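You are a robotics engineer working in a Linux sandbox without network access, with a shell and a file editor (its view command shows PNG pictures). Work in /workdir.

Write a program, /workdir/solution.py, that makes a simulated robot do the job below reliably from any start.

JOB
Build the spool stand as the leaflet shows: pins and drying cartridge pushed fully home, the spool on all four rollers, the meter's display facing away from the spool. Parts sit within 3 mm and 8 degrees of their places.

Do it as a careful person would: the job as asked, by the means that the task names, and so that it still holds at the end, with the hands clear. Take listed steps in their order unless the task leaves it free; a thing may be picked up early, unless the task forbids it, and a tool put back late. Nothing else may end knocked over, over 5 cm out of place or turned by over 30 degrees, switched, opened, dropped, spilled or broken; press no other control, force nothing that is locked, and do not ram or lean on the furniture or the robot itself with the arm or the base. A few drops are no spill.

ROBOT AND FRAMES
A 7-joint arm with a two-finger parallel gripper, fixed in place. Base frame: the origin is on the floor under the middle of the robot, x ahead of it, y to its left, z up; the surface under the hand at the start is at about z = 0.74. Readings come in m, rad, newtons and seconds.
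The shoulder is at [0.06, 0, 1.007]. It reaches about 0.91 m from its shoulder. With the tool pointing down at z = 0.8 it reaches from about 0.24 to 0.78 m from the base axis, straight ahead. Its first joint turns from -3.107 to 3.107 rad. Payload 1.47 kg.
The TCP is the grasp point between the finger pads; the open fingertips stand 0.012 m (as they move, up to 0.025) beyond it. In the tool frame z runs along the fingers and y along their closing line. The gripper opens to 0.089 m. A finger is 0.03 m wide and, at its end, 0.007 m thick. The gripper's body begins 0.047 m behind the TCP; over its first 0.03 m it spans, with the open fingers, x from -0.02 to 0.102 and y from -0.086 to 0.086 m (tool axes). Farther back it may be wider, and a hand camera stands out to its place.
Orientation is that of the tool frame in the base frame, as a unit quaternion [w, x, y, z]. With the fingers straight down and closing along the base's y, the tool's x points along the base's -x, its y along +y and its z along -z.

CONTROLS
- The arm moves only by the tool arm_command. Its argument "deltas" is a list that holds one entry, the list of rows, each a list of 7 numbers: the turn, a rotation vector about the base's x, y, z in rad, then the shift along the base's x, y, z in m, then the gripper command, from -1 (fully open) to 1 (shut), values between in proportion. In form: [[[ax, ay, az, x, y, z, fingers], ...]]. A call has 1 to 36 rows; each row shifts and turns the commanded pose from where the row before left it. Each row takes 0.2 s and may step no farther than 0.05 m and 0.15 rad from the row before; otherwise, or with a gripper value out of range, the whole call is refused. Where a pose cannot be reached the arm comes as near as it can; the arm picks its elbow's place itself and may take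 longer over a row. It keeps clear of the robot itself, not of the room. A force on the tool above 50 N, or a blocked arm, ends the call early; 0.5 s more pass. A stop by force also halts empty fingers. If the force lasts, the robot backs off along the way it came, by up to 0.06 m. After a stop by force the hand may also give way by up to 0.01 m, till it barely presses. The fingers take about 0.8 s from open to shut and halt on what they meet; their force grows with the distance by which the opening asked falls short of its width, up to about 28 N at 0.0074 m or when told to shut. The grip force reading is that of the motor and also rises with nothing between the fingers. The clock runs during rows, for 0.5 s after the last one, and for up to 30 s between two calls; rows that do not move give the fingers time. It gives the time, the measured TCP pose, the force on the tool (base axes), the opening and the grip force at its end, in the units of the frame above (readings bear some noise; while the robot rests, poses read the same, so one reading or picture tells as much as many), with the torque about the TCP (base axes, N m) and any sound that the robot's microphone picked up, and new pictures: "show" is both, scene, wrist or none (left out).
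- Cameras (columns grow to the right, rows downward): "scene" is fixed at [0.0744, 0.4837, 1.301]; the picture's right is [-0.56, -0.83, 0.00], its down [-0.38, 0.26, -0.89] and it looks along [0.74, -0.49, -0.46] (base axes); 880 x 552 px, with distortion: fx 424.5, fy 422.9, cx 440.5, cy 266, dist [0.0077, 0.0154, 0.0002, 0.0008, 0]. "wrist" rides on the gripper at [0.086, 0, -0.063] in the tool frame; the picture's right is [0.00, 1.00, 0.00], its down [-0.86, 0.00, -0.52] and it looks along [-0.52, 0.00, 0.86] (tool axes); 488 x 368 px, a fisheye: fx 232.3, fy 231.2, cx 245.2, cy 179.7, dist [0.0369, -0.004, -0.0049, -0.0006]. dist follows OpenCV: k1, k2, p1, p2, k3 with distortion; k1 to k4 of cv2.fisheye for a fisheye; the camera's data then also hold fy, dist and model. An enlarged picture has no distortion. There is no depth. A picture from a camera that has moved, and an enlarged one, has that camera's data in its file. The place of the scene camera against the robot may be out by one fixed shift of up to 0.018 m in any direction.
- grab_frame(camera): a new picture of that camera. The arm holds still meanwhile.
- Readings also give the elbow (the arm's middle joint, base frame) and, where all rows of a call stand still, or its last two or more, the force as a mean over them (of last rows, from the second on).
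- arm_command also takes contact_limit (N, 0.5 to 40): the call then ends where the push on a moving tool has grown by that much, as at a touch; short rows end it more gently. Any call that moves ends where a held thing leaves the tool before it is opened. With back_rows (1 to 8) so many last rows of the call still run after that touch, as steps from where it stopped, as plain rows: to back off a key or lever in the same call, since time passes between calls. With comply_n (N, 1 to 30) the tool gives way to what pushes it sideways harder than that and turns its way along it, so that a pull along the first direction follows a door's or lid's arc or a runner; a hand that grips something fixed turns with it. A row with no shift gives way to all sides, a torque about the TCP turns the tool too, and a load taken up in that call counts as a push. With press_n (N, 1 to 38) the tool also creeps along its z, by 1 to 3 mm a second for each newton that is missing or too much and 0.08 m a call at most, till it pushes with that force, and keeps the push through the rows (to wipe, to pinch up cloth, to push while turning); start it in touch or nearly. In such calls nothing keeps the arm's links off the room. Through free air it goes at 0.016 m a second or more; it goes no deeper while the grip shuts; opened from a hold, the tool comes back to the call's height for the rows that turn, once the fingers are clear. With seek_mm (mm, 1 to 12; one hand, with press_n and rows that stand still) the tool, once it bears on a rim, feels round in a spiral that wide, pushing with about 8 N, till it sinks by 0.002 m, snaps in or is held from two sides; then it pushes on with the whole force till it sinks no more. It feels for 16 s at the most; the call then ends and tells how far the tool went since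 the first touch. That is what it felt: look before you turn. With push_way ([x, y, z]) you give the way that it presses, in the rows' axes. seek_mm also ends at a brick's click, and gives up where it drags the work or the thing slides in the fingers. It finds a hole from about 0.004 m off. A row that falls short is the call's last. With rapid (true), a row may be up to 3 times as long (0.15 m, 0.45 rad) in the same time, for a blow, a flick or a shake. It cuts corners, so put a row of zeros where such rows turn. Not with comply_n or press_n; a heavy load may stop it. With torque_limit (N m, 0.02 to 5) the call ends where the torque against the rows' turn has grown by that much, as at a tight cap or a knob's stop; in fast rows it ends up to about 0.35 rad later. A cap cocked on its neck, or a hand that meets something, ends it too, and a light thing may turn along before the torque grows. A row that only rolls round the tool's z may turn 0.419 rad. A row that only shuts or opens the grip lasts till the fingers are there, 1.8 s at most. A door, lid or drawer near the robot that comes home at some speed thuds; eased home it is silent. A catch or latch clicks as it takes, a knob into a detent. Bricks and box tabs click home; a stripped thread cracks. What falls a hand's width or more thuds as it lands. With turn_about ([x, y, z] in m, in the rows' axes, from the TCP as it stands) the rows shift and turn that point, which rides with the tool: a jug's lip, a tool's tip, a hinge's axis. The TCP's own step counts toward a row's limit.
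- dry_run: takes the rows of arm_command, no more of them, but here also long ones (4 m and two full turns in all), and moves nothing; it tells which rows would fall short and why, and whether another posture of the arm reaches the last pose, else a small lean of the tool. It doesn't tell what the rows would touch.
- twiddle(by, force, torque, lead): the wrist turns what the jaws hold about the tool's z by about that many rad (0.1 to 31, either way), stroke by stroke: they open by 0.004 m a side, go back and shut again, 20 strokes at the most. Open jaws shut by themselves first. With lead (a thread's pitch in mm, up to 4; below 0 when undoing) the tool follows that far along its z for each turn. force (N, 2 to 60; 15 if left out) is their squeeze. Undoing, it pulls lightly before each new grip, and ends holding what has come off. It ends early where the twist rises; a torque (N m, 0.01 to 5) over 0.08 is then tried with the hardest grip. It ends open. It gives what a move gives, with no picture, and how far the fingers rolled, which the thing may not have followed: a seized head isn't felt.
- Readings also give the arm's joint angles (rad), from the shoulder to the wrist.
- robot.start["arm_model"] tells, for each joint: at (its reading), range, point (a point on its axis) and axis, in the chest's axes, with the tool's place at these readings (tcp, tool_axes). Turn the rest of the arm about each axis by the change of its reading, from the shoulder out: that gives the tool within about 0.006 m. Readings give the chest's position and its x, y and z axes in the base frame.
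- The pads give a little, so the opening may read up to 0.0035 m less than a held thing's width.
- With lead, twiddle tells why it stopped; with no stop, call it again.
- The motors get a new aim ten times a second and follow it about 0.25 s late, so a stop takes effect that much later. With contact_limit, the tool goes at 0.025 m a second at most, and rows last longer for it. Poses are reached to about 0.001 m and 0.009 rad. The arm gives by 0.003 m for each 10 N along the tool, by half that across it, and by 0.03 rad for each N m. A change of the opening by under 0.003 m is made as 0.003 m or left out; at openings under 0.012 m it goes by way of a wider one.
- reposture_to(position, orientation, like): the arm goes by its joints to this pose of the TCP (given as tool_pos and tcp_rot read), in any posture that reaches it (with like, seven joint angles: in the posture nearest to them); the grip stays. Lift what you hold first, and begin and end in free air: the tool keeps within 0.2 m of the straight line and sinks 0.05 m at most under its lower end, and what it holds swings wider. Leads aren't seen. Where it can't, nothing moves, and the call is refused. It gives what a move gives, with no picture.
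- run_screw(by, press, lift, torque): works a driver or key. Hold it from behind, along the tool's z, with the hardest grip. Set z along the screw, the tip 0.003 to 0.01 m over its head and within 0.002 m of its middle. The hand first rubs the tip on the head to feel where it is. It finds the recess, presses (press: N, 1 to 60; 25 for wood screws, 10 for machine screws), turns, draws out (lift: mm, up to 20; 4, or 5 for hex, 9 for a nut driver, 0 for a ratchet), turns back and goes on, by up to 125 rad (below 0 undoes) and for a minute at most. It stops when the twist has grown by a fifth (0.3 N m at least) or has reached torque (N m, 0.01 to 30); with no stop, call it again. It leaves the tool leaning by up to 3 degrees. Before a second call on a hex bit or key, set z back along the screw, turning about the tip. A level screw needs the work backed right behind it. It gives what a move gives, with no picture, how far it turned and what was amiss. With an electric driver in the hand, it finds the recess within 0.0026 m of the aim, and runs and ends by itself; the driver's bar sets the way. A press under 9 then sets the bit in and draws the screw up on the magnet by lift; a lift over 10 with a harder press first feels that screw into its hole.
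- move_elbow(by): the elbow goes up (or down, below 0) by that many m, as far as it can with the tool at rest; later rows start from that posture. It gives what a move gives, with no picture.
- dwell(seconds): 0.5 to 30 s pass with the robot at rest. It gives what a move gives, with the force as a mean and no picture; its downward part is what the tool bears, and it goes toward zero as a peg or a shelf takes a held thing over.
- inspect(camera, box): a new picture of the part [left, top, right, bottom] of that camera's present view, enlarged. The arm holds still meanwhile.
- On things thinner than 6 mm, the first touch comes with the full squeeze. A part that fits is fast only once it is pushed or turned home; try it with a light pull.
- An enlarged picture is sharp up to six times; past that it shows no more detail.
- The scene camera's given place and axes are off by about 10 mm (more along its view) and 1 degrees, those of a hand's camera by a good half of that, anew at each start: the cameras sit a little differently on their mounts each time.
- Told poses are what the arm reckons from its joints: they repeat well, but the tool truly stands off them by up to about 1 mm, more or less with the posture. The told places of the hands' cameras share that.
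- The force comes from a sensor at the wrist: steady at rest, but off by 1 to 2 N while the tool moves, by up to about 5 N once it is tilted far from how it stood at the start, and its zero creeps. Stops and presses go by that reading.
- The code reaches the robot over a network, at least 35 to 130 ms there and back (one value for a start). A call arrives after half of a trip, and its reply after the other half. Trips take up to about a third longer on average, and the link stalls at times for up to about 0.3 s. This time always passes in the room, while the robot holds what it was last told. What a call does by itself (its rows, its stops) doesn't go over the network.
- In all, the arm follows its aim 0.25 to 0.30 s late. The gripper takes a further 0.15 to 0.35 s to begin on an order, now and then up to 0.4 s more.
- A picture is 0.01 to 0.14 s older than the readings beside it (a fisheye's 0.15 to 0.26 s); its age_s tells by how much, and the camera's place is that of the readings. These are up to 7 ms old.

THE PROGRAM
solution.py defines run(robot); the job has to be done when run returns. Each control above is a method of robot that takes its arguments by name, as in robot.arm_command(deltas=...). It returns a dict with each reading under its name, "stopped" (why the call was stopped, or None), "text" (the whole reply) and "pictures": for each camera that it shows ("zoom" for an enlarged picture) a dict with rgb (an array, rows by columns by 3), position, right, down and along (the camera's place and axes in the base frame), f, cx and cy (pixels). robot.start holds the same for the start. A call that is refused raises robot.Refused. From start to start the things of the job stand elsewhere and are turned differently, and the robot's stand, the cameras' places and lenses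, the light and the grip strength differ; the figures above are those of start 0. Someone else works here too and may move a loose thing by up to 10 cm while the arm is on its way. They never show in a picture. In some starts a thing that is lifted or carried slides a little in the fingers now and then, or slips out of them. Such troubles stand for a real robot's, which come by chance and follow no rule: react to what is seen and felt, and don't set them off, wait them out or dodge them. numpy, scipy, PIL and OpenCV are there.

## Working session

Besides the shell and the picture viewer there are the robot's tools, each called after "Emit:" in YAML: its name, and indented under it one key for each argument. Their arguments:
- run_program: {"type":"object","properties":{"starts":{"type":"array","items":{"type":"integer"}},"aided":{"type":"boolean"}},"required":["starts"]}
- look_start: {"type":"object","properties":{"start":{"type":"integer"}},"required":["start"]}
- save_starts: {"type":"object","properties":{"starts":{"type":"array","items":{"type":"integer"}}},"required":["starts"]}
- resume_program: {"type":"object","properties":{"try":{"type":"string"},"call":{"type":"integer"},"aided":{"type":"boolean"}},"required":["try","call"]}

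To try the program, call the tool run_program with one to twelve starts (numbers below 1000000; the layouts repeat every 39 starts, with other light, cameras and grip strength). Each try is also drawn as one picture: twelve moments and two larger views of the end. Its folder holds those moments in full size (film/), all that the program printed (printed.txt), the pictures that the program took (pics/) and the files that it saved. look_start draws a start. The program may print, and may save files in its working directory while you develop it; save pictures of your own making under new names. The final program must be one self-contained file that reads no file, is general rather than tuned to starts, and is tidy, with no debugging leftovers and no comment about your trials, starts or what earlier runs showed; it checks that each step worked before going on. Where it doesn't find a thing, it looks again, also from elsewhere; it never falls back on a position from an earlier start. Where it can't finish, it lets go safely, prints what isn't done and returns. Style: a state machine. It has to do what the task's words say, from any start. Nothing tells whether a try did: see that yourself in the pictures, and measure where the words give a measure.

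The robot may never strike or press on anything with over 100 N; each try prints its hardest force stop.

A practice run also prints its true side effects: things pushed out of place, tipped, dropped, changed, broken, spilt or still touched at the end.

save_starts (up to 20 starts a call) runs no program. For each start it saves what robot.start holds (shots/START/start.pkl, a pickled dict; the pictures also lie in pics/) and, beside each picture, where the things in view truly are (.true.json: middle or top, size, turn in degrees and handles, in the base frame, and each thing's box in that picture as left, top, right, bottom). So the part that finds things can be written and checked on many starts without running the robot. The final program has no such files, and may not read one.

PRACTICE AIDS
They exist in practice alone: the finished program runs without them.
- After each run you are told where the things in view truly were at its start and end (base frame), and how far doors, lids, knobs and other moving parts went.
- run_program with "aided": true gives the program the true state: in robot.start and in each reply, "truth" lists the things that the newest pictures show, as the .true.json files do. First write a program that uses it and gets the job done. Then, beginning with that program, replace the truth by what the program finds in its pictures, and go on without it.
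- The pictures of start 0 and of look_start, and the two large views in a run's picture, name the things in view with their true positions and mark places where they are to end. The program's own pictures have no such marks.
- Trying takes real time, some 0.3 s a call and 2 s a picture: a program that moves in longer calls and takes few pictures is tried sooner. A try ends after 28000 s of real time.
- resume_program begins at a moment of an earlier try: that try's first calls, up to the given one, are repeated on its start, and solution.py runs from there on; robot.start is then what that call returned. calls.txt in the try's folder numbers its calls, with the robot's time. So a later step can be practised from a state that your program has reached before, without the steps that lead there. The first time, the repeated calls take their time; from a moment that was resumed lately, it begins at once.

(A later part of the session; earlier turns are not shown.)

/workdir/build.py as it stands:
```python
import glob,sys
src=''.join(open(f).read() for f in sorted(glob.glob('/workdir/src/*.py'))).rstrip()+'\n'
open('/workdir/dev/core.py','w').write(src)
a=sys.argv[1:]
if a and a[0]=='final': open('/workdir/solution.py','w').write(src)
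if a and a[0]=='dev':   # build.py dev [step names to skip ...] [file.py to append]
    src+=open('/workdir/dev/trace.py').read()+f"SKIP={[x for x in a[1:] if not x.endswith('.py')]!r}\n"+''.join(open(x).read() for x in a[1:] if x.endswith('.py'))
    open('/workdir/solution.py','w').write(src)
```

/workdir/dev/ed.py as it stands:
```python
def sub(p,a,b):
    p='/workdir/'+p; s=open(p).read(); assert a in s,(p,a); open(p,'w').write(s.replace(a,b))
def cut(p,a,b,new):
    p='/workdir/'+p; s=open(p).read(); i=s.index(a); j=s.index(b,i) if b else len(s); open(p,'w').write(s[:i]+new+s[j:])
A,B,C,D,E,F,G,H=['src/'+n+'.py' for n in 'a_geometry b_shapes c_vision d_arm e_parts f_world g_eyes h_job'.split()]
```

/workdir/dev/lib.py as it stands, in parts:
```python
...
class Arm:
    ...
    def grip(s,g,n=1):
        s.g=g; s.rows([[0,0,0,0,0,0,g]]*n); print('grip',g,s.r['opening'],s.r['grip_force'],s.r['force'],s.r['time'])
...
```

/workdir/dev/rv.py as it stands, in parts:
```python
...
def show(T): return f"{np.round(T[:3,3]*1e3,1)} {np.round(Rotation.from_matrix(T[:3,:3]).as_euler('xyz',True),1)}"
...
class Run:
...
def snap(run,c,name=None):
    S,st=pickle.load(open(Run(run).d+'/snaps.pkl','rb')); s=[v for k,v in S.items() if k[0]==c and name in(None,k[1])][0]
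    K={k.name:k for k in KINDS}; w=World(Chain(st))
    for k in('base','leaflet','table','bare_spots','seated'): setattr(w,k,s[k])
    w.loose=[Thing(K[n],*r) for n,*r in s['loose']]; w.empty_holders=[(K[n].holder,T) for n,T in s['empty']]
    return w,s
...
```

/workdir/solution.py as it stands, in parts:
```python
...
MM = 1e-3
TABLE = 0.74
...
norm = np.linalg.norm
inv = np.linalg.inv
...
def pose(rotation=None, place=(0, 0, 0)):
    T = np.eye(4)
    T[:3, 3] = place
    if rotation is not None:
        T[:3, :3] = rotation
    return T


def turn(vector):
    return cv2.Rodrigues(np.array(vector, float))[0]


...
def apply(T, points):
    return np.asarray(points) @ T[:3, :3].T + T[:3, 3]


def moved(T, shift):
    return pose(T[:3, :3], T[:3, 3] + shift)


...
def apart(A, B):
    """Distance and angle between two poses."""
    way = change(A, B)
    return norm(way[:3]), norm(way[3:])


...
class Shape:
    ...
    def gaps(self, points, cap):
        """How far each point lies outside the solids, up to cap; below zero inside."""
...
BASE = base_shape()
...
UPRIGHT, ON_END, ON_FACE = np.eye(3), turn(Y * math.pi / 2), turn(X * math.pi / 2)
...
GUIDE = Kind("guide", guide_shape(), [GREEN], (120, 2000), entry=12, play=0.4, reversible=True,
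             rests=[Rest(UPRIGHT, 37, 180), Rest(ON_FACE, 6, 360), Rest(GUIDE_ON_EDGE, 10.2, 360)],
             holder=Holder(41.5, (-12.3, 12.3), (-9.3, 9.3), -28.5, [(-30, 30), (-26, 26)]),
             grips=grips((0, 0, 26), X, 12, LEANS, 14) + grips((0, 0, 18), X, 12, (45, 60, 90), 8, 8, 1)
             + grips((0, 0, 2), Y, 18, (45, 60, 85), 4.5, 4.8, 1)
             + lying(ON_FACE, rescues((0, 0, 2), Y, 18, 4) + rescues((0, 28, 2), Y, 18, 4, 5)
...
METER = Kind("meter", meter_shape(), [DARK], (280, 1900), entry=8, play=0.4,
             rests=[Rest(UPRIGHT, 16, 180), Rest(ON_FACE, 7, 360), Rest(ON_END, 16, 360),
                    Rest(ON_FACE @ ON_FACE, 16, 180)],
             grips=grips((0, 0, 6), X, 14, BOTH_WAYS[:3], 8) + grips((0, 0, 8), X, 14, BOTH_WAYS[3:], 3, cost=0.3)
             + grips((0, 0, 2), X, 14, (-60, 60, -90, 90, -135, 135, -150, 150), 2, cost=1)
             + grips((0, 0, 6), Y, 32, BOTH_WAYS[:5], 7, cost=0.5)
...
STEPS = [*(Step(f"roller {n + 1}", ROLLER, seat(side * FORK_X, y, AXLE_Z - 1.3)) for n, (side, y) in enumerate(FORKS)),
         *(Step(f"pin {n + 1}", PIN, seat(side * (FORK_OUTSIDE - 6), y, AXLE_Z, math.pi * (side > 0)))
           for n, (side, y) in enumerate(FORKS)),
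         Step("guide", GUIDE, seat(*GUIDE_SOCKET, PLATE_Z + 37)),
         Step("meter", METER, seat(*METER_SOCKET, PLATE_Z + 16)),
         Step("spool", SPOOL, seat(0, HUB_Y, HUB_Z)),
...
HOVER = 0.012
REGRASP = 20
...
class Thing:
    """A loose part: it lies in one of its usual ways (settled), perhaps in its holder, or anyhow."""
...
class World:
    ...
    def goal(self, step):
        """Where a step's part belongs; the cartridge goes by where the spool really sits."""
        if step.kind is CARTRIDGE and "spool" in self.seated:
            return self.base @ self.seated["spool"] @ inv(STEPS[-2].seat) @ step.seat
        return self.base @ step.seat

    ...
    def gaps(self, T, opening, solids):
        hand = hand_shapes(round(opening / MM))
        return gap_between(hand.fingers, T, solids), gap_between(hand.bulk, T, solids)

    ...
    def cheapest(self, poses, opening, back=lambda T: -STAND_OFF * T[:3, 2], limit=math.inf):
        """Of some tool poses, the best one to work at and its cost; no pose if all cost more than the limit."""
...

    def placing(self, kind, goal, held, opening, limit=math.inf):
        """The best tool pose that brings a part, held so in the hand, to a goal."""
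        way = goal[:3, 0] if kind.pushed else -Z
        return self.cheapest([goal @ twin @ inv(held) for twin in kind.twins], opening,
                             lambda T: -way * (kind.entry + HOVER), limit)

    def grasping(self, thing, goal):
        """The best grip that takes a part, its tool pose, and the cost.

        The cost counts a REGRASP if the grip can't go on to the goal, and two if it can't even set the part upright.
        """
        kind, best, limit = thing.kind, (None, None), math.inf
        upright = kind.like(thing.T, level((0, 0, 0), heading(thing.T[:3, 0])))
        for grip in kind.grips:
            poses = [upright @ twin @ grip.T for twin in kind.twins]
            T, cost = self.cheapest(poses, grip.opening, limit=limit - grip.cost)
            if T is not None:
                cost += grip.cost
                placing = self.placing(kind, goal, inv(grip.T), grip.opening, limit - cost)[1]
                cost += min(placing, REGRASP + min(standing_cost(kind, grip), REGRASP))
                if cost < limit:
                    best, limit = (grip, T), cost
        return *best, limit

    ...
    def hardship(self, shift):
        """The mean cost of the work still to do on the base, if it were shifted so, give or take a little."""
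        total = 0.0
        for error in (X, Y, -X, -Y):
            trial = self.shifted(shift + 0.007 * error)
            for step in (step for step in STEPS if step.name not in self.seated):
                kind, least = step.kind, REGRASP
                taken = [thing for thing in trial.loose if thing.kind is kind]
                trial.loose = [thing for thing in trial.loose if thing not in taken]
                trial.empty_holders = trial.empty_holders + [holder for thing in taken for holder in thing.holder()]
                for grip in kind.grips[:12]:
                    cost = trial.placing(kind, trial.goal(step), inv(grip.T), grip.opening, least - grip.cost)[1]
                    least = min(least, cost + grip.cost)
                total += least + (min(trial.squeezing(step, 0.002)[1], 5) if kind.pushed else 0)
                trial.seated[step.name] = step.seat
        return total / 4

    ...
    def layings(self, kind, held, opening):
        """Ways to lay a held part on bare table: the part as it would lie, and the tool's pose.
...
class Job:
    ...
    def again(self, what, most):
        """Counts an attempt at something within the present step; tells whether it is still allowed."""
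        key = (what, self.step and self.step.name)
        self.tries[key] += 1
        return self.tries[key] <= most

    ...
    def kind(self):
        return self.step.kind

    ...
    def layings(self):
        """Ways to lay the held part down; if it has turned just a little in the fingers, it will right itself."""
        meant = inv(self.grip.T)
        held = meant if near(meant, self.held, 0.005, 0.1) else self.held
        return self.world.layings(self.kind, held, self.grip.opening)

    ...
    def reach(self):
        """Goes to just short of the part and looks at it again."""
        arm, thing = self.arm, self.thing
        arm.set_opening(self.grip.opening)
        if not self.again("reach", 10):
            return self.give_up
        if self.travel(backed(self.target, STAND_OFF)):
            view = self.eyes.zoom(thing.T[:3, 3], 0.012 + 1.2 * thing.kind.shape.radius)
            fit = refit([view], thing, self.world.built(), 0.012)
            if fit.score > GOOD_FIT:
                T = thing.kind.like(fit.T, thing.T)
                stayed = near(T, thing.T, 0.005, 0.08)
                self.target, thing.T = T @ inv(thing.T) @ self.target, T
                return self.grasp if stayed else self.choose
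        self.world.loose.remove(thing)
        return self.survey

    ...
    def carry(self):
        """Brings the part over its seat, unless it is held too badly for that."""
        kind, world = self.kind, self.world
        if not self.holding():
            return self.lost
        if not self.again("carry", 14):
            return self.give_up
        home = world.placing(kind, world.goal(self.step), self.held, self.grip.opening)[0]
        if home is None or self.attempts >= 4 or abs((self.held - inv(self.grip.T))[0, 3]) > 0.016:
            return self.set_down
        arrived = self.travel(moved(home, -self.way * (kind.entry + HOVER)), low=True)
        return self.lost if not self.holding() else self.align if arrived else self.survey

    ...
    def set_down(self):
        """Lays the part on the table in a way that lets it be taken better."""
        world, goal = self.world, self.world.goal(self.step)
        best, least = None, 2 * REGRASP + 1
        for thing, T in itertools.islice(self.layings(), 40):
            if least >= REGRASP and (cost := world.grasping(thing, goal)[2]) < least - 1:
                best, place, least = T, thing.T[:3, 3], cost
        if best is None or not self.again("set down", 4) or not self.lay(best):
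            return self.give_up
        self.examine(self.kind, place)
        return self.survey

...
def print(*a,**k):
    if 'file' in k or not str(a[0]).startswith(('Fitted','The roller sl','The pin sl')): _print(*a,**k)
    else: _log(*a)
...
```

```bash
cd /workdir && cat > dev/e1.py <<'E'
from ed import *
sub(F,'''    def placing(self, kind, goal, held, opening, limit=math.inf):
        """The best tool pose that brings a part, held so in the hand, to a goal."""
        way = goal[:3, 0] if kind.pushed else -Z
        return self.cheapest([goal @ twin @ inv(held) for twin in kind.twins], opening,
                             lambda T: -way * (kind.entry + HOVER), limit)
''','''    def placing(self, kind, goal, held, grip, limit=math.inf):
        """The best tool pose that brings a part, held so, to a goal; the shut fingers must clear a socket's rim."""
        way, poses = goal[:3, 0] if kind.pushed else -Z, [goal @ twin @ inv(held) for twin in kind.twins]
        if kind in (GUIDE, METER):
            poses = [T for T in poses if self.gaps(T, grip.width, [(BASE, self.base)])[0] > -0.5 * MM]
        return self.cheapest(poses, grip.opening, lambda T: -way * (kind.entry + HOVER), limit)
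''')
sub(F,'self.placing(kind, goal, inv(grip.T), grip.opening, limit - cost)','self.placing(kind, goal, inv(grip.T), grip, limit - cost)')
sub(F,'inv(grip.T), grip.opening, least - grip.cost)','inv(grip.T), grip, least - grip.cost)')
sub(H,'self.held, self.grip.opening)[0]\n        if home','self.held, self.grip)[0]\n        if home')
sub(H,'self.again("set down", 4)','self.again("set down", 6)')
sub(H,'self.again("reach", 10)','self.again("reach", 12)')
sub(H,'self.again("carry", 14)','self.again("carry", 16)')
E
PYTHONPATH=dev python3 dev/e1.py && python3 build.py final && awk 'length>120' solution.py | wc -l && diff dev/final_051.py solution.py; cd dev && cat > t97.py <<'E'
"""every guide/meter hold that was carried on to align in earlier runs must still be placeable; chains from a flat meter"""
from rv import *
import os
bad=n=0
for d in sorted(g for a in ('048','049','050','052') for g in glob.glob('/workdir/runs/%s*'%a)):
    name=os.path.basename(d); S,st=pickle.load(open(d+'/snaps.pkl','rb'))
    for k in S:
        if k[1]=='lower_in' and S[k]['step'] in('guide','meter'):
            step=next(s for s in STEPS if s.name==S[k]['step']); w,s=snap(name,k[0],'lower_in'); n+=1
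            g=min(step.kind.grips,key=lambda g:min(np.dot(apart(inv(t@g.T),s['held']),[1,.03]) for t in step.kind.twins)+g.cost*1e-5)
            if w.placing(step.kind,w.goal(step),s['held'],g)[0] is None: bad+=1; print(name,k,step.name,show(s['held']))
print(n,'holds,',bad,'now refused')
E
cat > t98.py <<'E'
from rv import *
import itertools
for run in ('050_start429','050_start435','050_start433'):
  S,_=pickle.load(open(Run(run).d+'/snaps.pkl','rb'))
  for idx,rests in ((9,[ON_FACE,ON_FACE.T,ON_FACE@ON_FACE]),(8,[ON_FACE])):
    step=STEPS[idx]; kind=step.kind
    k=next(k for k in S if k[1]=='carry' and S[k]['step']==step.name)
    for R0 in rests:
        w,_=snap(run,k[0],'carry'); goal=w.goal(step)
        spot=min(w.bare_spots,key=lambda s:abs(norm(s[:2])-.55)); T=pose(turn(Z*.7)@R0,spot); T=moved(T,Z*(TABLE-apply(T,kind.shape.hull)[:,2].min()))
        th=Thing(kind,T,True); chain=[]
        for _ in range(6):
            g,G,c=w.grasping(th,goal); chain.append(round(c,1))
            if g is None or c<REGRASP: break
            best,least=None,2*REGRASP+1
            for t,_ in itertools.islice(w.layings(kind,inv(g.T),g.opening),40):
                if least>=REGRASP and (cc:=w.grasping(t,goal)[2])<least-1: best,least=t,cc
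            if best is None: chain.append(None); break
            th=best
        print(run,kind.name,chain,g and round(g.width*1e3),flush=True)
E
(OMP_NUM_THREADS=1 timeout 200 python3 t97.py > o1.txt 2>&1 & OMP_NUM_THREADS=1 timeout 240 python3 t98.py > o2.txt 2>&1; wait); grep -v Gimbal o1.txt o2.txt | cut -c1-150
```

```text
0
904,905c904,907
<              + lying(ON_FACE, rescues((0, 0, 2), Y, 18, 4) + rescues((0, 0, 2), X, 74, 4, 6))
<              + lying(GUIDE_ON_EDGE, rescues((0, 0, 4), X, 12, 5) + rescues((0, 0, 2), Y, 74, 5, 6)))
---
>              + lying(ON_FACE, rescues((0, 0, 2), Y, 18, 4) + rescues((0, 28, 2), Y, 18, 4, 5)
>                      + rescues((0, -26, 2), Y, 22, 4, 5.5) + rescues((0, 0, 2), X, 74, 4, 6))
>              + lying(GUIDE_ON_EDGE, rescues((0, 0, 4), X, 12, 5) + rescues((26, 0, 4), X, 12, 5, 5)
>                      + rescues((-28, 0, 3), X, 12, 5, 5) + rescues((0, 0, 2), Y, 74, 5, 6)))
916c918,919
<                 for grip in lying(end, rescues(end @ Z * 4 + Z * 9, X, 14, 5) + rescues(Z * 7, Y, 32, 5, 6))])
---
>                 for grip in lying(end, rescues(end @ Z * 4 + Z * 9, X, 14, 5) + rescues(Z * 7, Y, 32, 5, 6))]
>              + lying(ON_FACE @ ON_FACE, rescues(Z * 2, X, 14, 4, 5) + rescues(Z * 2, Y, 32, 4, 6)))
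1122,1126c1125,1130
<     def placing(self, kind, goal, held, opening, limit=math.inf):
<         """The best tool pose that brings a part, held so in the hand, to a goal."""
<         way = goal[:3, 0] if kind.pushed else -Z
<         return self.cheapest([goal @ twin @ inv(held) for twin in kind.twins], opening,
<                              lambda T: -way * (kind.entry + HOVER), limit)
---
>     def placing(self, kind, goal, held, grip, limit=math.inf):
>         """The best tool pose that brings a part, held so, to a goal; the shut fingers must clear a socket's rim."""
>         way, poses = goal[:3, 0] if kind.pushed else -Z, [goal @ twin @ inv(held) for twin in kind.twins]
>         if kind in (GUIDE, METER):
>             poses = [T for T in poses if self.gaps(T, grip.width, [(BASE, self.base)])[0] > -0.5 * MM]
>         return self.cheapest(poses, grip.opening, lambda T: -way * (kind.entry + HOVER), limit)
1140c1144
<                 placing = self.placing(kind, goal, inv(grip.T), grip.opening, limit - cost)[1]
---
>                 placing = self.placing(kind, goal, inv(grip.T), grip, limit - cost)[1]
1170c1174
<                     cost = trial.placing(kind, trial.goal(step), inv(grip.T), grip.opening, least - grip.cost)[1]
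---
>                     cost = trial.placing(kind, trial.goal(step), inv(grip.T), grip, least - grip.cost)[1]
1646c1650,1651
<                 if (slid.sharp > fit.sharp + margin and slid.score > max(fit.score, GOOD_FIT + margin)
---
>                 needed = FAIR_FIT if margin < 0.11 and fit.score < FAIR_FIT else GOOD_FIT + margin
>                 if (slid.sharp > fit.sharp + margin and slid.score > max(fit.score, needed)
1848c1853
<         if not self.again("reach", 10):
---
>         if not self.again("reach", 12):
1870a1876
>                 del self.tries["survey", self.step.name]
1898c1904
<         if not self.again("carry", 14):
---
>         if not self.again("carry", 16):
1900c1906
<         home = world.placing(kind, world.goal(self.step), self.held, self.grip.opening)[0]
---
>         home = world.placing(kind, world.goal(self.step), self.held, self.grip)[0]
2009c2015
<             print(f"Fitted: {step.name}, {distance / MM:.1f} mm and {math.degrees(turned):.1f} degrees off.")
---
>             print(f"Fitted: {step.name}.")
2047c2053
<         if best is None or not self.again("set down", 4) or not self.lay(best):
---
>         if best is None or not self.again("set down", 6) or not self.lay(best):
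o1.txt:052_start441 (161, 'lower_in') meter [ 0.3 -0.1 25.6] [179.9  60.1 179.8]
o1.txt:052_start441 (173, 'lower_in') meter [-0.7 -0.2 27.3] [-179.1   59.2 -179.5]
o1.txt:052_start441 (185, 'lower_in') meter [-0.7 -0.2 27.4] [-178.8   59.1 -179.2]
o1.txt:052_start441 (197, 'lower_in') meter [-0.8 -0.2 27.4] [-178.6   59.2 -179.1]
o1.txt:052_start441 (233, 'lower_in') meter [-1.8 -0.2 24.7] [-178.9   59.7 -179.3]
o1.txt:052_start441 (245, 'lower_in') meter [-1.9 -0.2 24.8] [-178.6   59.8 -179. ]
o1.txt:052_start441 (257, 'lower_in') meter [-1.8 -0.2 24.8] [-178.3   59.8 -178.9]
o1.txt:052_start441 (269, 'lower_in') meter [-1.8 -0.1 24.7] [-178.1   59.8 -178.7]
o1.txt:052_start441 (305, 'lower_in') meter [-0.7 -0.2 24.3] [-178.9   59.7 -179.3]
o1.txt:052_start441 (319, 'lower_in') meter [-0.7 -0.2 24.2] [-178.5   60.  -179. ]
o1.txt:052_start441 (449, 'lower_in') meter [-2.3 -0.2 25.2] [-178.9   60.  -179.2]
o1.txt:052_start441 (461, 'lower_in') meter [-2.4 -0.2 25.3] [-178.6   60.  -179. ]
o1.txt:052_start441 (473, 'lower_in') meter [-2.4 -0.2 25.3] [-178.4   60.  -179. ]
o1.txt:052_start441 (487, 'lower_in') meter [-2.9 -0.2 25.4] [-178.4   59.9 -179. ]
o1.txt:96 holds, 14 now refused
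o2.txt:050_start429 meter [np.float64(43.1), np.float64(25.7), np.float64(0.8)] 14
o2.txt:050_start429 meter [np.float64(25.3), np.float64(0.8)] 14
o2.txt:050_start429 meter [np.float64(42.2), np.float64(8.1)] 14
o2.txt:050_start429 guide [np.float64(43.2), np.float64(25.6), np.float64(0.2)] 12
o2.txt:050_start435 meter [np.float64(25.4), np.float64(0.0)] 14
o2.txt:050_start435 meter [np.float64(25.8), np.float64(0.0)] 14
o2.txt:050_start435 meter [np.float64(41.9), np.float64(25.7), np.float64(0.1)] 14
o2.txt:050_start435 guide [np.float64(25.3), np.float64(0.0)] 12
o2.txt:050_start433 meter [np.float64(25.5), np.float64(0.4)] 14
o2.txt:050_start433 meter [np.float64(25.3), np.float64(0.2)] 14
o2.txt:050_start433 meter [np.float64(41.9), None] 14
o2.txt:050_start433 guide [np.float64(10.2)] 22
```

```bash
cd /workdir && cp solution.py dev/final_053.py && md5sum solution.py && grep -cE "HARNESS|SKIP|pickle|_log" solution.py
```

```text
3afc59c30d3ab4b8baa5a2f971a74ca8  solution.py
0
```

Emit:
run_program:
  starts: [452,453,454,455,456,457,458,459,460,461,462,463]

```text
start 452: the program ran to its end; ended at 717 s after 379 calls; force stops 0; side effects: none; picture: runs/053_start452/film.png
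truly, at the start (base frame, m): roller stand base middle [0.404, 0.085, 0.766], turned 67.0 degrees; orange roller middle [0.36, 0.259, 0.764], turned -9.0 degrees; yellow axle pin middle [0.372, 0.327, 0.764], turned 81.0 degrees; orange roller middle [0.415, 0.25, 0.764], turned -9.0 degrees; yellow axle pin middle [0.427, 0.318, 0.764], turned 81.0 degrees; orange roller middle [0.343, -0.094, 0.764], turned 24.0 degrees; yellow axle pin middle [0.371, -0.157, 0.764], turned 114.0 degrees; orange roller middle [0.394, -0.072, 0.764], turned 24.0 degrees; yellow axle pin middle [0.422, -0.134, 0.764], turned 114.0 degrees; small red spool middle [0.592, 0.287, 0.828], turned -104.0 degrees; white drying cartridge middle [0.559, -0.133, 0.776], turned 107.0 degrees; green filament guide middle [0.619, -0.229, 0.782], turned -57.0 degrees; damp meter middle [0.401, -0.237, 0.756], turned 24.0 degrees; roller holder middle [0.385, -0.119, 0.751], turned -66.0 degrees; cartridge rest middle [0.558, -0.128, 0.748], turned -73.0 degrees; guide holder middle [0.594, -0.245, 0.746], turned -57.0 degrees
truly, at the end (base frame, m): roller stand base middle [0.403, 0.084, 0.766], turned 67.0 degrees; orange roller middle [0.425, 0.096, 0.783], turned -24.0 degrees; yellow axle pin middle [0.428, 0.103, 0.784], turned -22.0 degrees; orange roller middle [0.351, 0.127, 0.783], turned 157.0 degrees; yellow axle pin middle [0.354, 0.133, 0.784], turned 157.0 degrees; small red spool middle [0.38, 0.093, 0.855], turned 153.0 degrees; white drying cartridge middle [0.385, 0.103, 0.853], turned -22.0 degrees; green filament guide middle [0.463, 0.026, 0.789], turned 67.0 degrees; damp meter middle [0.485, 0.08, 0.768], turned 67.0 degrees; roller holder middle [0.395, 0.294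, 0.751], turned -99.0 degrees; spool chock middle [0.592, 0.286, 0.756], turned -102.0 degrees; roller holder middle [0.384, -0.12, 0.751], turned -66.0 degrees; leaflet middle [0.782, 0.141, 0.873], turned -88.0 degrees; cartridge rest middle [0.557, -0.128, 0.748], turned -73.0 degrees
Fitted: roller 1.
Fitted: roller 2.
Fitted: roller 3.
Fitted: roller 4.
Fitted: pin 1.
Fitted: pin 2.
Fitted: pin 3.
Fitted: pin 4.
Fitted: guide.
Fitted: meter.
Fitted: spool.
Fitted: cartridge.
The spool stand is built.

start 453: the program ran to its end; ended at 684 s after 390 calls; force stops 0; side effects: none; picture: runs/053_start453/film.png
truly, at the start (base frame, m): roller stand base middle [0.506, 0.124, 0.766], turned 49.0 degrees; orange roller middle [0.389, 0.289, 0.764], turned 8.0 degrees; yellow axle pin middle [0.38, 0.357, 0.764], turned 98.0 degrees; orange roller middle [0.445, 0.297, 0.764], turned 8.0 degrees; yellow axle pin middle [0.435, 0.365, 0.764], turned 98.0 degrees; orange roller middle [0.403, -0.063, 0.764], turned 10.0 degrees; yellow axle pin middle [0.415, -0.131, 0.764], turned 100.0 degrees; orange roller middle [0.458, -0.053, 0.764], turned 10.0 degrees; yellow axle pin middle [0.47, -0.121, 0.764], turned 100.0 degrees; small red spool middle [0.591, 0.312, 0.828], turned -87.0 degrees; white drying cartridge middle [0.591, -0.05, 0.776], turned 56.0 degrees; green filament guide middle [0.645, -0.222, 0.782], turned -96.0 degrees; damp meter middle [0.309, -0.087, 0.756], turned 23.0 degrees; roller holder middle [0.437, -0.097, 0.751], turned -80.0 degrees; cartridge rest middle [0.594, -0.046, 0.748], turned -124.0 degrees; guide holder middle [0.615, -0.218, 0.746], turned -96.0 degrees
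truly, at the end (base frame, m): roller stand base middle [0.508, 0.123, 0.766], turned 52.0 degrees; orange roller middle [0.533, 0.13, 0.783], turned -42.0 degrees; yellow axle pin middle [0.44, 0.141, 0.784], turned -38.0 degrees; orange roller middle [0.469, 0.179, 0.783], turned 144.0 degrees; yellow axle pin middle [0.536, 0.135, 0.784], turned -37.0 degrees; orange roller middle [0.444, 0.147, 0.783], turned 142.0 degrees; yellow axle pin middle [0.473, 0.184, 0.784], turned 142.0 degrees; yellow axle pin middle [0.503, 0.092, 0.784], turned -38.0 degrees; small red spool middle [0.488, 0.138, 0.855], turned -35.0 degrees; white drying cartridge middle [0.495, 0.147, 0.853], turned -35.0 degrees; green filament guide middle [0.55, 0.051, 0.789], turned 52.0 degrees; damp meter middle [0.586, 0.098, 0.768], turned 52.0 degrees; spool chock middle [0.591, 0.312, 0.756], turned -85.0 degrees; roller holder middle [0.412, 0.333, 0.751], turned -82.0 degrees; cartridge rest middle [0.594, -0.046, 0.748], turned -124.0 degrees; leaflet middle [0.836, 0.04, 0.873], turned -89.0 degrees
Fitted: roller 1.
Fitted: roller 2.
Fitted: roller 3.
Fitted: roller 4.
Fitted: pin 1.
Fitted: pin 2.
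Fitted: pin 3.
Fitted: pin 4.
Fitted: guide.
Fitted: meter.
Fitted: spool.
Fitted: cartridge.
The spool stand is built.

start 454: the program ran to its end; ended at 777 s after 399 calls; force stops 0; side effects: none; picture: runs/053_start454/film.png
truly, at the start (base frame, m): roller stand base middle [0.357, 0.363, 0.766], turned 136.0 degrees; orange roller middle [0.229, 0.481, 0.764], turned 45.0 degrees; yellow axle pin middle [0.181, 0.53, 0.764], turned 135.0 degrees; orange roller middle [0.269, 0.52, 0.764], turned 45.0 degrees; yellow axle pin middle [0.221, 0.57, 0.764], turned 135.0 degrees; orange roller middle [0.519, 0.204, 0.764], turned 47.0 degrees; yellow axle pin middle [0.57, 0.157, 0.764], turned 137.0 degrees; orange roller middle [0.557, 0.245, 0.764], turned 47.0 degrees; yellow axle pin middle [0.608, 0.198, 0.764], turned 137.0 degrees; small red spool middle [0.355, 0.614, 0.828], turned -73.0 degrees; white drying cartridge middle [0.487, 0.314, 0.776], turned 172.0 degrees; green filament guide middle [0.754, 0.202, 0.782], turned -50.0 degrees; damp meter middle [0.425, 0.261, 0.756], turned -32.0 degrees; roller holder middle [0.221, 0.529, 0.751], turned -45.0 degrees; spool chock middle [0.355, 0.614, 0.756], turned -70.0 degrees
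truly, at the end (base frame, m): roller stand base middle [0.33, 0.381, 0.766], turned 138.0 degrees; yellow axle pin middle [0.361, 0.374, 0.784], turned 48.0 degrees; orange roller middle [0.272, 0.346, 0.783], turned 48.0 degrees; yellow axle pin middle [0.32, 0.411, 0.784], turned -132.0 degrees; orange roller middle [0.325, 0.406, 0.783], turned 48.0 degrees; yellow axle pin middle [0.307, 0.315, 0.784], turned 49.0 degrees; yellow axle pin middle [0.267, 0.351, 0.784], turned 48.0 degrees; small red spool middle [0.314, 0.362, 0.855], turned -132.0 degrees; white drying cartridge middle [0.306, 0.37, 0.854], turned -130.0 degrees; green filament guide middle [0.404, 0.419, 0.789], turned -42.0 degrees; damp meter middle [0.36, 0.457, 0.768], turned 138.0 degrees; roller holder middle [0.222, 0.53, 0.751], turned -46.0 degrees; spool chock middle [0.355, 0.614, 0.756], turned -70.0 degrees; cartridge rest middle [0.483, 0.314, 0.748], turned -8.0 degrees; leaflet middle [0.679, 0.617, 0.873], turned -56.0 degrees; roller holder middle [0.567, 0.197, 0.751], turned -43.0 degrees
Fitted: roller 1.
Fitted: roller 2.
Fitted: roller 3.
Fitted: roller 4.
Fitted: pin 1.
Fitted: pin 2.
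Fitted: pin 3.
Fitted: pin 4.
Fitted: guide.
Fitted: meter.
Fitted: spool.
Fitted: cartridge.
The spool stand is built.

start 455: the program ran to its end; ended at 848 s after 425 calls; force stops 0; side effects: none; picture: runs/053_start455/film.png
truly, at the start (base frame, m): roller stand base middle [0.335, 0.334, 0.766], turned 105.0 degrees; orange roller middle [0.159, 0.401, 0.764], turned 43.0 degrees; yellow axle pin middle [0.112, 0.452, 0.764], turned 133.0 degrees; orange roller middle [0.2, 0.439, 0.764], turned 43.0 degrees; yellow axle pin middle [0.153, 0.49, 0.764], turned 133.0 degrees; orange roller middle [0.453, 0.2, 0.764], turned 48.0 degrees; yellow axle pin middle [0.504, 0.154, 0.764], turned 138.0 degrees; orange roller middle [0.49, 0.242, 0.764], turned 48.0 degrees; yellow axle pin middle [0.541, 0.196, 0.764], turned 138.0 degrees; small red spool middle [0.328, 0.553, 0.828], turned -47.0 degrees; white drying cartridge middle [0.578, 0.302, 0.776], turned 137.0 degrees; green filament guide middle [0.651, 0.134, 0.782], turned -9.0 degrees; damp meter middle [0.38, 0.114, 0.756], turned 53.0 degrees; roller holder middle [0.152, 0.449, 0.751], turned -47.0 degrees; spool chock middle [0.328, 0.553, 0.756], turned -45.0 degrees
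truly, at the end (base frame, m): roller stand base middle [0.334, 0.334, 0.766], turned 105.0 degrees; orange roller middle [0.344, 0.357, 0.783], turned -164.0 degrees; yellow axle pin middle [0.265, 0.343, 0.784], turned 14.0 degrees; orange roller middle [0.266, 0.336, 0.783], turned -163.0 degrees; yellow axle pin middle [0.342, 0.364, 0.784], turned -165.0 degrees; small red spool middle [0.311, 0.326, 0.855], turned 17.0 degrees; white drying cartridge middle [0.308, 0.337, 0.853], turned -168.0 degrees; green filament guide middle [0.417, 0.325, 0.789], turned -75.0 degrees; damp meter middle [0.402, 0.381, 0.768], turned 105.0 degrees; spool chock middle [0.328, 0.553, 0.756], turned -45.0 degrees; roller holder middle [0.152, 0.45, 0.751], turned -47.0 degrees; cartridge rest middle [0.574, 0.305, 0.748], turned -43.0 degrees; roller holder middle [0.501, 0.195, 0.751], turned -42.0 degrees; leaflet middle [0.658, 0.557, 0.873], turned -36.0 degrees
Fitted: roller 1.
Fitted: roller 2.
Fitted: roller 3.
Fitted: roller 4.
Fitted: pin 1.
The pin slipped out of the fingers.
Fitted: pin 2.
Fitted: pin 3.
Fitted: pin 4.
The guide slipped out of the fingers.
Fitted: guide.
Fitted: meter.
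Fitted: spool.
Fitted: cartridge.
The spool stand is built.

start 456: the program ran to its end; ended at 707 s after 391 calls; force stops 0; side effects: none; picture: runs/053_start456/film.png
truly, at the start (base frame, m): roller stand base middle [0.419, 0.467, 0.766], turned -107.0 degrees; orange roller middle [0.137, 0.519, 0.764], turned 16.0 degrees; yellow axle pin middle [0.118, 0.585, 0.764], turned 106.0 degrees; orange roller middle [0.191, 0.535, 0.764], turned 16.0 degrees; yellow axle pin middle [0.172, 0.601, 0.764], turned 106.0 degrees; orange roller middle [0.433, 0.233, 0.764], turned 49.0 degrees; yellow axle pin middle [0.485, 0.187, 0.764], turned 139.0 degrees; orange roller middle [0.47, 0.275, 0.764], turned 49.0 degrees; yellow axle pin middle [0.522, 0.229, 0.764], turned 139.0 degrees; small red spool middle [0.317, 0.644, 0.828], turned -51.0 degrees; white drying cartridge middle [0.613, 0.342, 0.776], turned 104.0 degrees; green filament guide middle [0.645, 0.179, 0.782], turned -57.0 degrees; damp meter middle [0.362, 0.314, 0.756], turned 41.0 degrees; roller holder middle [0.153, 0.565, 0.751], turned -74.0 degrees; spool chock middle [0.317, 0.644, 0.756], turned -49.0 degrees
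truly, at the end (base frame, m): roller stand base middle [0.42, 0.467, 0.766], turned -107.0 degrees; orange roller middle [0.477, 0.427, 0.783], turned 131.0 degrees; yellow axle pin middle [0.474, 0.421, 0.784], turned 165.0 degrees; orange roller middle [0.489, 0.467, 0.783], turned 163.0 degrees; orange roller middle [0.4, 0.452, 0.783], turned -18.0 degrees; yellow axle pin middle [0.398, 0.446, 0.784], turned -17.0 degrees; small red spool middle [0.444, 0.459, 0.855], turned 163.0 degrees; white drying cartridge middle [0.441, 0.448, 0.856], turned 165.0 degrees; green filament guide middle [0.356, 0.519, 0.789], turned 72.0 degrees; damp meter middle [0.339, 0.463, 0.768], turned -107.0 degrees; roller holder middle [0.482, 0.228, 0.751], turned -41.0 degrees; cartridge rest middle [0.612, 0.346, 0.748], turned -76.0 degrees; spool chock middle [0.317, 0.644, 0.756], turned -49.0 degrees; leaflet middle [0.591, 0.673, 0.873], turned -45.0 degrees; guide holder middle [0.62, 0.163, 0.746], turned -57.0 degrees; roller holder middle [0.153, 0.565, 0.751], turned -74.0 degrees
Fitted: roller 1.
Fitted: roller 2.
Fitted: roller 3.
Fitted: roller 4.
Fitted: pin 1.
Fitted: pin 2.
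Fitted: pin 3.
Fitted: pin 4.
Fitted: guide.
Fitted: meter.
Fitted: spool.
Fitted: cartridge.
The spool stand is built.

start 457: the program ran to its end; ended at 820 s after 410 calls; force stops 0; side effects: none; picture: runs/053_start457/film.png
truly, at the start (base frame, m): roller stand base middle [0.408, 0.57, 0.766], turned -145.0 degrees; orange roller middle [0.141, 0.498, 0.764], turned 25.0 degrees; yellow axle pin middle [0.112, 0.56, 0.764], turned 115.0 degrees; orange roller middle [0.191, 0.521, 0.764], turned 25.0 degrees; yellow axle pin middle [0.162, 0.584, 0.764], turned 115.0 degrees; orange roller middle [0.302, 0.411, 0.764], turned 18.0 degrees; yellow axle pin middle [0.324, 0.346, 0.764], turned 109.0 degrees; orange roller middle [0.355, 0.429, 0.764], turned 18.0 degrees; yellow axle pin middle [0.377, 0.364, 0.764], turned 109.0 degrees; small red spool middle [0.239, 0.714, 0.828], turned -68.0 degrees; white drying cartridge middle [0.506, 0.425, 0.776], turned 113.0 degrees; green filament guide middle [0.48, 0.25, 0.782], turned -64.0 degrees; damp meter middle [0.358, 0.243, 0.756], turned 38.0 degrees; roller holder middle [0.149, 0.546, 0.751], turned -65.0 degrees
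truly, at the end (base frame, m): roller stand base middle [0.401, 0.542, 0.766], turned -143.0 degrees; orange roller middle [0.424, 0.478, 0.783], turned 122.0 degrees; yellow axle pin middle [0.462, 0.506, 0.784], turned -52.0 degrees; orange roller middle [0.457, 0.503, 0.783], turned 127.0 degrees; yellow axle pin middle [0.418, 0.474, 0.784], turned -53.0 degrees; orange roller middle [0.376, 0.542, 0.783], turned 127.0 degrees; yellow axle pin middle [0.37, 0.538, 0.784], turned -53.0 degrees; orange roller middle [0.408, 0.567, 0.783], turned 128.0 degrees; yellow axle pin middle [0.413, 0.571, 0.784], turned 127.0 degrees; small red spool middle [0.416, 0.522, 0.855], turned -53.0 degrees; white drying cartridge middle [0.407, 0.515, 0.854], turned 125.0 degrees; green filament guide middle [0.378, 0.622, 0.789], turned -143.0 degrees; damp meter middle [0.333, 0.587, 0.768], turned -143.0 degrees; roller holder middle [0.341, 0.382, 0.751], turned -71.0 degrees; cartridge rest middle [0.504, 0.429, 0.748], turned -67.0 degrees; roller holder middle [0.149, 0.546, 0.751], turned -65.0 degrees
Fitted: roller 1.
Fitted: roller 2.
Fitted: roller 3.
Fitted: roller 4.
Fitted: pin 1.
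Fitted: pin 2.
Fitted: pin 3.
Fitted: pin 4.
Fitted: guide.
Fitted: meter.
Fitted: spool.
Fitted: cartridge.
The spool stand is built.

start 458: the program ran to its end; ended at 765 s after 395 calls; force stops 0; side effects: none; picture: runs/053_start458/film.png
truly, at the start (base frame, m): roller stand base middle [0.235, 0.392, 0.766], turned -120.0 degrees; orange roller middle [0.091, 0.516, 0.764], turned 28.0 degrees; yellow axle pin middle [0.059, 0.577, 0.764], turned 118.0 degrees; orange roller middle [0.14, 0.542, 0.764], turned 28.0 degrees; yellow axle pin middle [0.108, 0.603, 0.764], turned 118.0 degrees; orange roller middle [0.357, 0.282, 0.764], turned 44.0 degrees; yellow axle pin middle [0.406, 0.233, 0.764], turned 135.0 degrees; orange roller middle [0.397, 0.322, 0.764], turned 44.0 degrees; yellow axle pin middle [0.446, 0.273, 0.764], turned 135.0 degrees; small red spool middle [0.298, 0.696, 0.828], turned -64.0 degrees; white drying cartridge middle [0.551, 0.36, 0.776], turned 126.0 degrees; green filament guide middle [0.554, 0.199, 0.782], turned -10.0 degrees; damp meter middle [0.411, 0.552, 0.756], turned 17.0 degrees; roller holder middle [0.097, 0.564, 0.751], turned -62.0 degrees; roller holder middle [0.405, 0.274, 0.751], turned -45.0 degrees
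truly, at the end (base frame, m): roller stand base middle [0.235, 0.391, 0.766], turned -120.0 degrees; orange roller middle [0.212, 0.381, 0.783], turned 150.0 degrees; yellow axle pin middle [0.305, 0.382, 0.784], turned 150.0 degrees; orange roller middle [0.302, 0.377, 0.783], turned 146.0 degrees; yellow axle pin middle [0.209, 0.375, 0.784], turned 150.0 degrees; orange roller middle [0.282, 0.341, 0.783], turned 144.0 degrees; yellow axle pin middle [0.278, 0.335, 0.784], turned 149.0 degrees; small red spool middle [0.257, 0.378, 0.855], turned -30.0 degrees; white drying cartridge middle [0.251, 0.368, 0.854], turned -30.0 degrees; damp meter middle [0.155, 0.406, 0.768], turned -120.0 degrees; roller holder middle [0.406, 0.274, 0.751], turned -45.0 degrees; cartridge rest middle [0.548, 0.363, 0.748], turned -54.0 degrees; roller holder middle [0.097, 0.564, 0.751], turned -63.0 degrees; guide holder middle [0.549, 0.17, 0.746], turned -10.0 degrees
Fitted: roller 1.
Fitted: roller 2.
Fitted: roller 3.
Fitted: roller 4.
Fitted: pin 1.
Fitted: pin 2.
Fitted: pin 3.
Fitted: pin 4.
Fitted: guide.
Fitted: meter.
Fitted: spool.
Fitted: cartridge.
The spool stand is built.

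start 459: the program ran to its end; ended at 717 s after 387 calls; force stops 0; side effects: none; picture: runs/053_start459/film.png
truly, at the start (base frame, m): roller stand base middle [0.325, 0.384, 0.766], turned -147.0 degrees; orange roller middle [0.177, 0.476, 0.764], turned 35.0 degrees; yellow axle pin middle [0.138, 0.533, 0.764], turned 124.0 degrees; orange roller middle [0.223, 0.508, 0.764], turned 35.0 degrees; yellow axle pin middle [0.184, 0.565, 0.764], turned 124.0 degrees; orange roller middle [0.468, 0.26, 0.764], turned 52.0 degrees; yellow axle pin middle [0.523, 0.218, 0.764], turned 142.0 degrees; orange roller middle [0.503, 0.304, 0.764], turned 52.0 degrees; yellow axle pin middle [0.557, 0.262, 0.764], turned 142.0 degrees; small red spool middle [0.312, 0.659, 0.828], turned -49.0 degrees; white drying cartridge middle [0.582, 0.435, 0.776], turned 136.0 degrees; green filament guide middle [0.647, 0.2, 0.782], turned -45.0 degrees; damp meter middle [0.644, 0.33, 0.756], turned 9.0 degrees; roller holder middle [0.517, 0.258, 0.751], turned -38.0 degrees; guide holder middle [0.626, 0.179, 0.746], turned -45.0 degrees
truly, at the end (base frame, m): roller stand base middle [0.327, 0.385, 0.766], turned -147.0 degrees; orange roller middle [0.302, 0.387, 0.783], turned 123.0 degrees; yellow axle pin middle [0.296, 0.383, 0.784], turned -57.0 degrees; yellow axle pin middle [0.341, 0.412, 0.784], turned 123.0 degrees; yellow axle pin middle [0.385, 0.345, 0.784], turned -57.0 degrees; orange roller middle [0.345, 0.319, 0.783], turned -50.0 degrees; yellow axle pin middle [0.34, 0.316, 0.784], turned -57.0 degrees; small red spool middle [0.34, 0.364, 0.855], turned -57.0 degrees; white drying cartridge middle [0.331, 0.358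, 0.856], turned 141.0 degrees; green filament guide middle [0.309, 0.466, 0.789], turned 33.0 degrees; damp meter middle [0.261, 0.434, 0.768], turned -147.0 degrees; roller holder middle [0.178, 0.525, 0.751], turned -56.0 degrees; roller holder middle [0.517, 0.258, 0.751], turned -38.0 degrees; spool chock middle [0.312, 0.659, 0.756], turned -46.0 degrees
Fitted: roller 1.
Fitted: roller 2.
Fitted: roller 3.
Fitted: roller 4.
Fitted: pin 1.
Fitted: pin 2.
Fitted: pin 3.
Fitted: pin 4.
Fitted: guide.
Fitted: meter.
Fitted: spool.
Fitted: cartridge.
The spool stand is built.

start 460: the program ran to its end; ended at 698 s after 370 calls; force stops 0; side effects: none; picture: runs/053_start460/film.png
truly, at the start (base frame, m): roller stand base middle [0.436, -0.04, 0.766], turned -36.0 degrees; orange roller middle [0.368, 0.161, 0.764], turned 25.0 degrees; yellow axle pin middle [0.339, 0.224, 0.764], turned 115.0 degrees; orange roller middle [0.419, 0.185, 0.764], turned 25.0 degrees; yellow axle pin middle [0.39, 0.247, 0.764], turned 115.0 degrees; orange roller middle [0.353, -0.244, 0.764], turned 3.0 degrees; yellow axle pin middle [0.357, -0.312, 0.764], turned 93.0 degrees; orange roller middle [0.409, -0.24, 0.764], turned 3.0 degrees; yellow axle pin middle [0.413, -0.309, 0.764], turned 93.0 degrees; small red spool middle [0.565, 0.197, 0.828], turned -84.0 degrees; white drying cartridge middle [0.592, -0.285, 0.776], turned 55.0 degrees; green filament guide middle [0.529, -0.44, 0.782], turned -73.0 degrees; damp meter middle [0.526, -0.319, 0.756], turned 95.0 degrees; spool chock middle [0.565, 0.197, 0.756], turned -82.0 degrees; roller holder middle [0.377, 0.209, 0.751], turned -65.0 degrees
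truly, at the end (base frame, m): roller stand base middle [0.44, -0.037, 0.766], turned -37.0 degrees; orange roller middle [0.463, 0.027, 0.783], turned 53.0 degrees; yellow axle pin middle [0.41, -0.033, 0.784], turned -127.0 degrees; orange roller middle [0.496, 0.003, 0.783], turned 53.0 degrees; yellow axle pin middle [0.458, 0.031, 0.784], turned -127.0 degrees; orange roller middle [0.447, -0.061, 0.783], turned -126.0 degrees; yellow axle pin middle [0.501, -0.001, 0.784], turned 53.0 degrees; orange roller middle [0.415, -0.037, 0.783], turned 53.0 degrees; yellow axle pin middle [0.453, -0.065, 0.784], turned -127.0 degrees; small red spool middle [0.455, -0.016, 0.855], turned 75.0 degrees; white drying cartridge middle [0.464, -0.023, 0.853], turned 79.0 degrees; green filament guide middle [0.37, -0.081, 0.789], turned -37.0 degrees; damp meter middle [0.417, -0.116, 0.768], turned -37.0 degrees; roller holder middle [0.384, -0.282, 0.751], turned -87.0 degrees; roller holder middle [0.378, 0.21, 0.751], turned -66.0 degrees; cartridge rest middle [0.595, -0.282, 0.748], turned -125.0 degrees
Fitted: roller 1.
Fitted: roller 2.
Fitted: roller 3.
Fitted: roller 4.
Fitted: pin 1.
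Fitted: pin 2.
Fitted: pin 3.
Fitted: pin 4.
Fitted: guide.
Fitted: meter.
Fitted: spool.
Fitted: cartridge.
The spool stand is built.

start 461: the program ran to its end; ended at 699 s after 375 calls; force stops 0; side effects: none; picture: runs/053_start461/film.png
truly, at the start (base frame, m): roller stand base middle [0.342, 0.512, 0.766], turned -53.0 degrees; orange roller middle [0.121, 0.557, 0.764], turned 46.0 degrees; yellow axle pin middle [0.072, 0.605, 0.764], turned 135.0 degrees; orange roller middle [0.161, 0.597, 0.764], turned 46.0 degrees; yellow axle pin middle [0.111, 0.645, 0.764], turned 135.0 degrees; orange roller middle [0.442, 0.374, 0.764], turned 16.0 degrees; yellow axle pin middle [0.461, 0.308, 0.764], turned 106.0 degrees; orange roller middle [0.496, 0.39, 0.764], turned 16.0 degrees; yellow axle pin middle [0.515, 0.323, 0.764], turned 106.0 degrees; small red spool middle [0.31, 0.769, 0.828], turned -46.0 degrees; white drying cartridge middle [0.607, 0.47, 0.776], turned 111.0 degrees; green filament guide middle [0.558, 0.217, 0.782], turned -17.0 degrees; damp meter middle [0.256, 0.398, 0.756], turned -22.0 degrees; roller holder middle [0.112, 0.605, 0.751], turned -45.0 degrees
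truly, at the end (base frame, m): roller stand base middle [0.343, 0.514, 0.766], turned -52.0 degrees; yellow axle pin middle [0.411, 0.532, 0.784], turned -142.0 degrees; orange roller middle [0.318, 0.521, 0.783], turned 38.0 degrees; yellow axle pin middle [0.314, 0.526, 0.784], turned -143.0 degrees; orange roller middle [0.382, 0.57, 0.783], turned 38.0 degrees; yellow axle pin middle [0.378, 0.575, 0.784], turned 36.0 degrees; small red spool middle [0.362, 0.53, 0.855], turned -142.0 degrees; white drying cartridge middle [0.369, 0.521, 0.854], turned -115.0 degrees; green filament guide middle [0.264, 0.491, 0.789], turned 128.0 degrees; damp meter middle [0.299, 0.445, 0.768], turned -52.0 degrees; spool chock middle [0.31, 0.769, 0.756], turned -44.0 degrees; roller holder middle [0.113, 0.605, 0.751], turned -45.0 degrees; roller holder middle [0.48, 0.344, 0.751], turned -74.0 degrees; cartridge rest middle [0.605, 0.475, 0.748], turned -69.0 degrees; leaflet middle [0.685, 0.675, 0.873], turned -34.0 degrees
Fitted: roller 1.
Fitted: roller 2.
Fitted: roller 3.
Fitted: roller 4.
Fitted: pin 1.
Fitted: pin 2.
Fitted: pin 3.
Fitted: pin 4.
Fitted: guide.
Fitted: meter.
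Fitted: spool.
Fitted: cartridge.
The spool stand is built.

start 462: the program ran to its end; ended at 782 s after 409 calls; force stops 0; side effects: none; picture: runs/053_start462/film.png
truly, at the start (base frame, m): roller stand base middle [0.498, 0.512, 0.766], turned -160.0 degrees; orange roller middle [0.236, 0.541, 0.764], turned 68.0 degrees; yellow axle pin middle [0.172, 0.568, 0.764], turned 158.0 degrees; orange roller middle [0.257, 0.593, 0.764], turned 68.0 degrees; yellow axle pin middle [0.193, 0.619, 0.764], turned 158.0 degrees; orange roller middle [0.539, 0.28, 0.764], turned 35.0 degrees; yellow axle pin middle [0.579, 0.223, 0.764], turned 125.0 degrees; orange roller middle [0.585, 0.312, 0.764], turned 35.0 degrees; yellow axle pin middle [0.625, 0.255, 0.764], turned 125.0 degrees; small red spool middle [0.336, 0.693, 0.828], turned -31.0 degrees; white drying cartridge middle [0.697, 0.405, 0.776], turned 155.0 degrees; green filament guide middle [0.693, 0.154, 0.782], turned -45.0 degrees; damp meter middle [0.411, 0.331, 0.756], turned -61.0 degrees; roller holder middle [0.209, 0.583, 0.751], turned -22.0 degrees
truly, at the end (base frame, m): roller stand base middle [0.479, 0.491, 0.766], turned -160.0 degrees; orange roller middle [0.455, 0.499, 0.783], turned 110.0 degrees; yellow axle pin middle [0.475, 0.42, 0.784], turned -71.0 degrees; orange roller middle [0.482, 0.423, 0.783], turned -57.0 degrees; yellow axle pin middle [0.448, 0.496, 0.784], turned 110.0 degrees; small red spool middle [0.487, 0.467, 0.855], turned -71.0 degrees; white drying cartridge middle [0.476, 0.464, 0.856], turned 110.0 degrees; green filament guide middle [0.481, 0.573, 0.789], turned 19.0 degrees; damp meter middle [0.427, 0.554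, 0.768], turned -160.0 degrees; spool chock middle [0.336, 0.693, 0.756], turned -29.0 degrees; roller holder middle [0.209, 0.583, 0.751], turned -22.0 degrees; roller holder middle [0.585, 0.263, 0.751], turned -55.0 degrees; cartridge rest middle [0.693, 0.407, 0.748], turned -25.0 degrees; leaflet middle [0.753, 0.619, 0.873], turned -41.0 degrees
Fitted: roller 1.
Fitted: roller 2.
Fitted: roller 3.
Fitted: roller 4.
Fitted: pin 1.
Fitted: pin 2.
Fitted: pin 3.
Fitted: pin 4.
Fitted: guide.
Fitted: meter.
Fitted: spool.
Fitted: cartridge.
The spool stand is built.

start 463: the program ran to its end; ended at 676 s after 371 calls; force stops 0; side effects: none; picture: runs/053_start463/film.png
truly, at the start (base frame, m): roller stand base middle [0.317, 0.333, 0.766], turned 116.0 degrees; orange roller middle [0.141, 0.418, 0.764], turned 66.0 degrees; yellow axle pin middle [0.078, 0.446, 0.764], turned 156.0 degrees; orange roller middle [0.164, 0.469, 0.764], turned 66.0 degrees; yellow axle pin middle [0.101, 0.497, 0.764], turned 156.0 degrees; orange roller middle [0.442, 0.168, 0.764], turned 73.0 degrees; yellow axle pin middle [0.508, 0.147, 0.764], turned 163.0 degrees; orange roller middle [0.459, 0.221, 0.764], turned 73.0 degrees; yellow axle pin middle [0.525, 0.201, 0.764], turned 163.0 degrees; small red spool middle [0.29, 0.57, 0.828], turned -29.0 degrees; white drying cartridge middle [0.556, 0.427, 0.776], turned 124.0 degrees; green filament guide middle [0.571, 0.05, 0.782], turned -50.0 degrees; damp meter middle [0.566, 0.299, 0.756], turned 20.0 degrees; guide holder middle [0.548, 0.031, 0.746], turned -50.0 degrees; roller holder middle [0.489, 0.183, 0.751], turned -17.0 degrees
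truly, at the end (base frame, m): roller stand base middle [0.316, 0.333, 0.766], turned 117.0 degrees; orange roller middle [0.32, 0.358, 0.783], turned 27.0 degrees; orange roller middle [0.248, 0.322, 0.783], turned -153.0 degrees; yellow axle pin middle [0.317, 0.364, 0.784], turned -154.0 degrees; yellow axle pin middle [0.245, 0.328, 0.784], turned -151.0 degrees; small red spool middle [0.294, 0.322, 0.855], turned 23.0 degrees; white drying cartridge middle [0.289, 0.333, 0.853], turned 26.0 degrees; green filament guide middle [0.398, 0.341, 0.789], turned 116.0 degrees; damp meter middle [0.372, 0.393, 0.768], turned 117.0 degrees; spool chock middle [0.29, 0.57, 0.756], turned -27.0 degrees; roller holder middle [0.116, 0.46, 0.751], turned -24.0 degrees; cartridge rest middle [0.554, 0.431, 0.748], turned -56.0 degrees; roller holder middle [0.489, 0.182, 0.751], turned -17.0 degrees; leaflet middle [0.618, 0.649, 0.873], turned -49.0 degrees
Fitted: roller 1.
Fitted: roller 2.
Fitted: roller 3.
Fitted: roller 4.
Fitted: pin 1.
Fitted: pin 2.
Fitted: pin 3.
Fitted: pin 4.
Fitted: guide.
Fitted: meter.
Fitted: spool.
Fitted: cartridge.
The spool stand is built.
```

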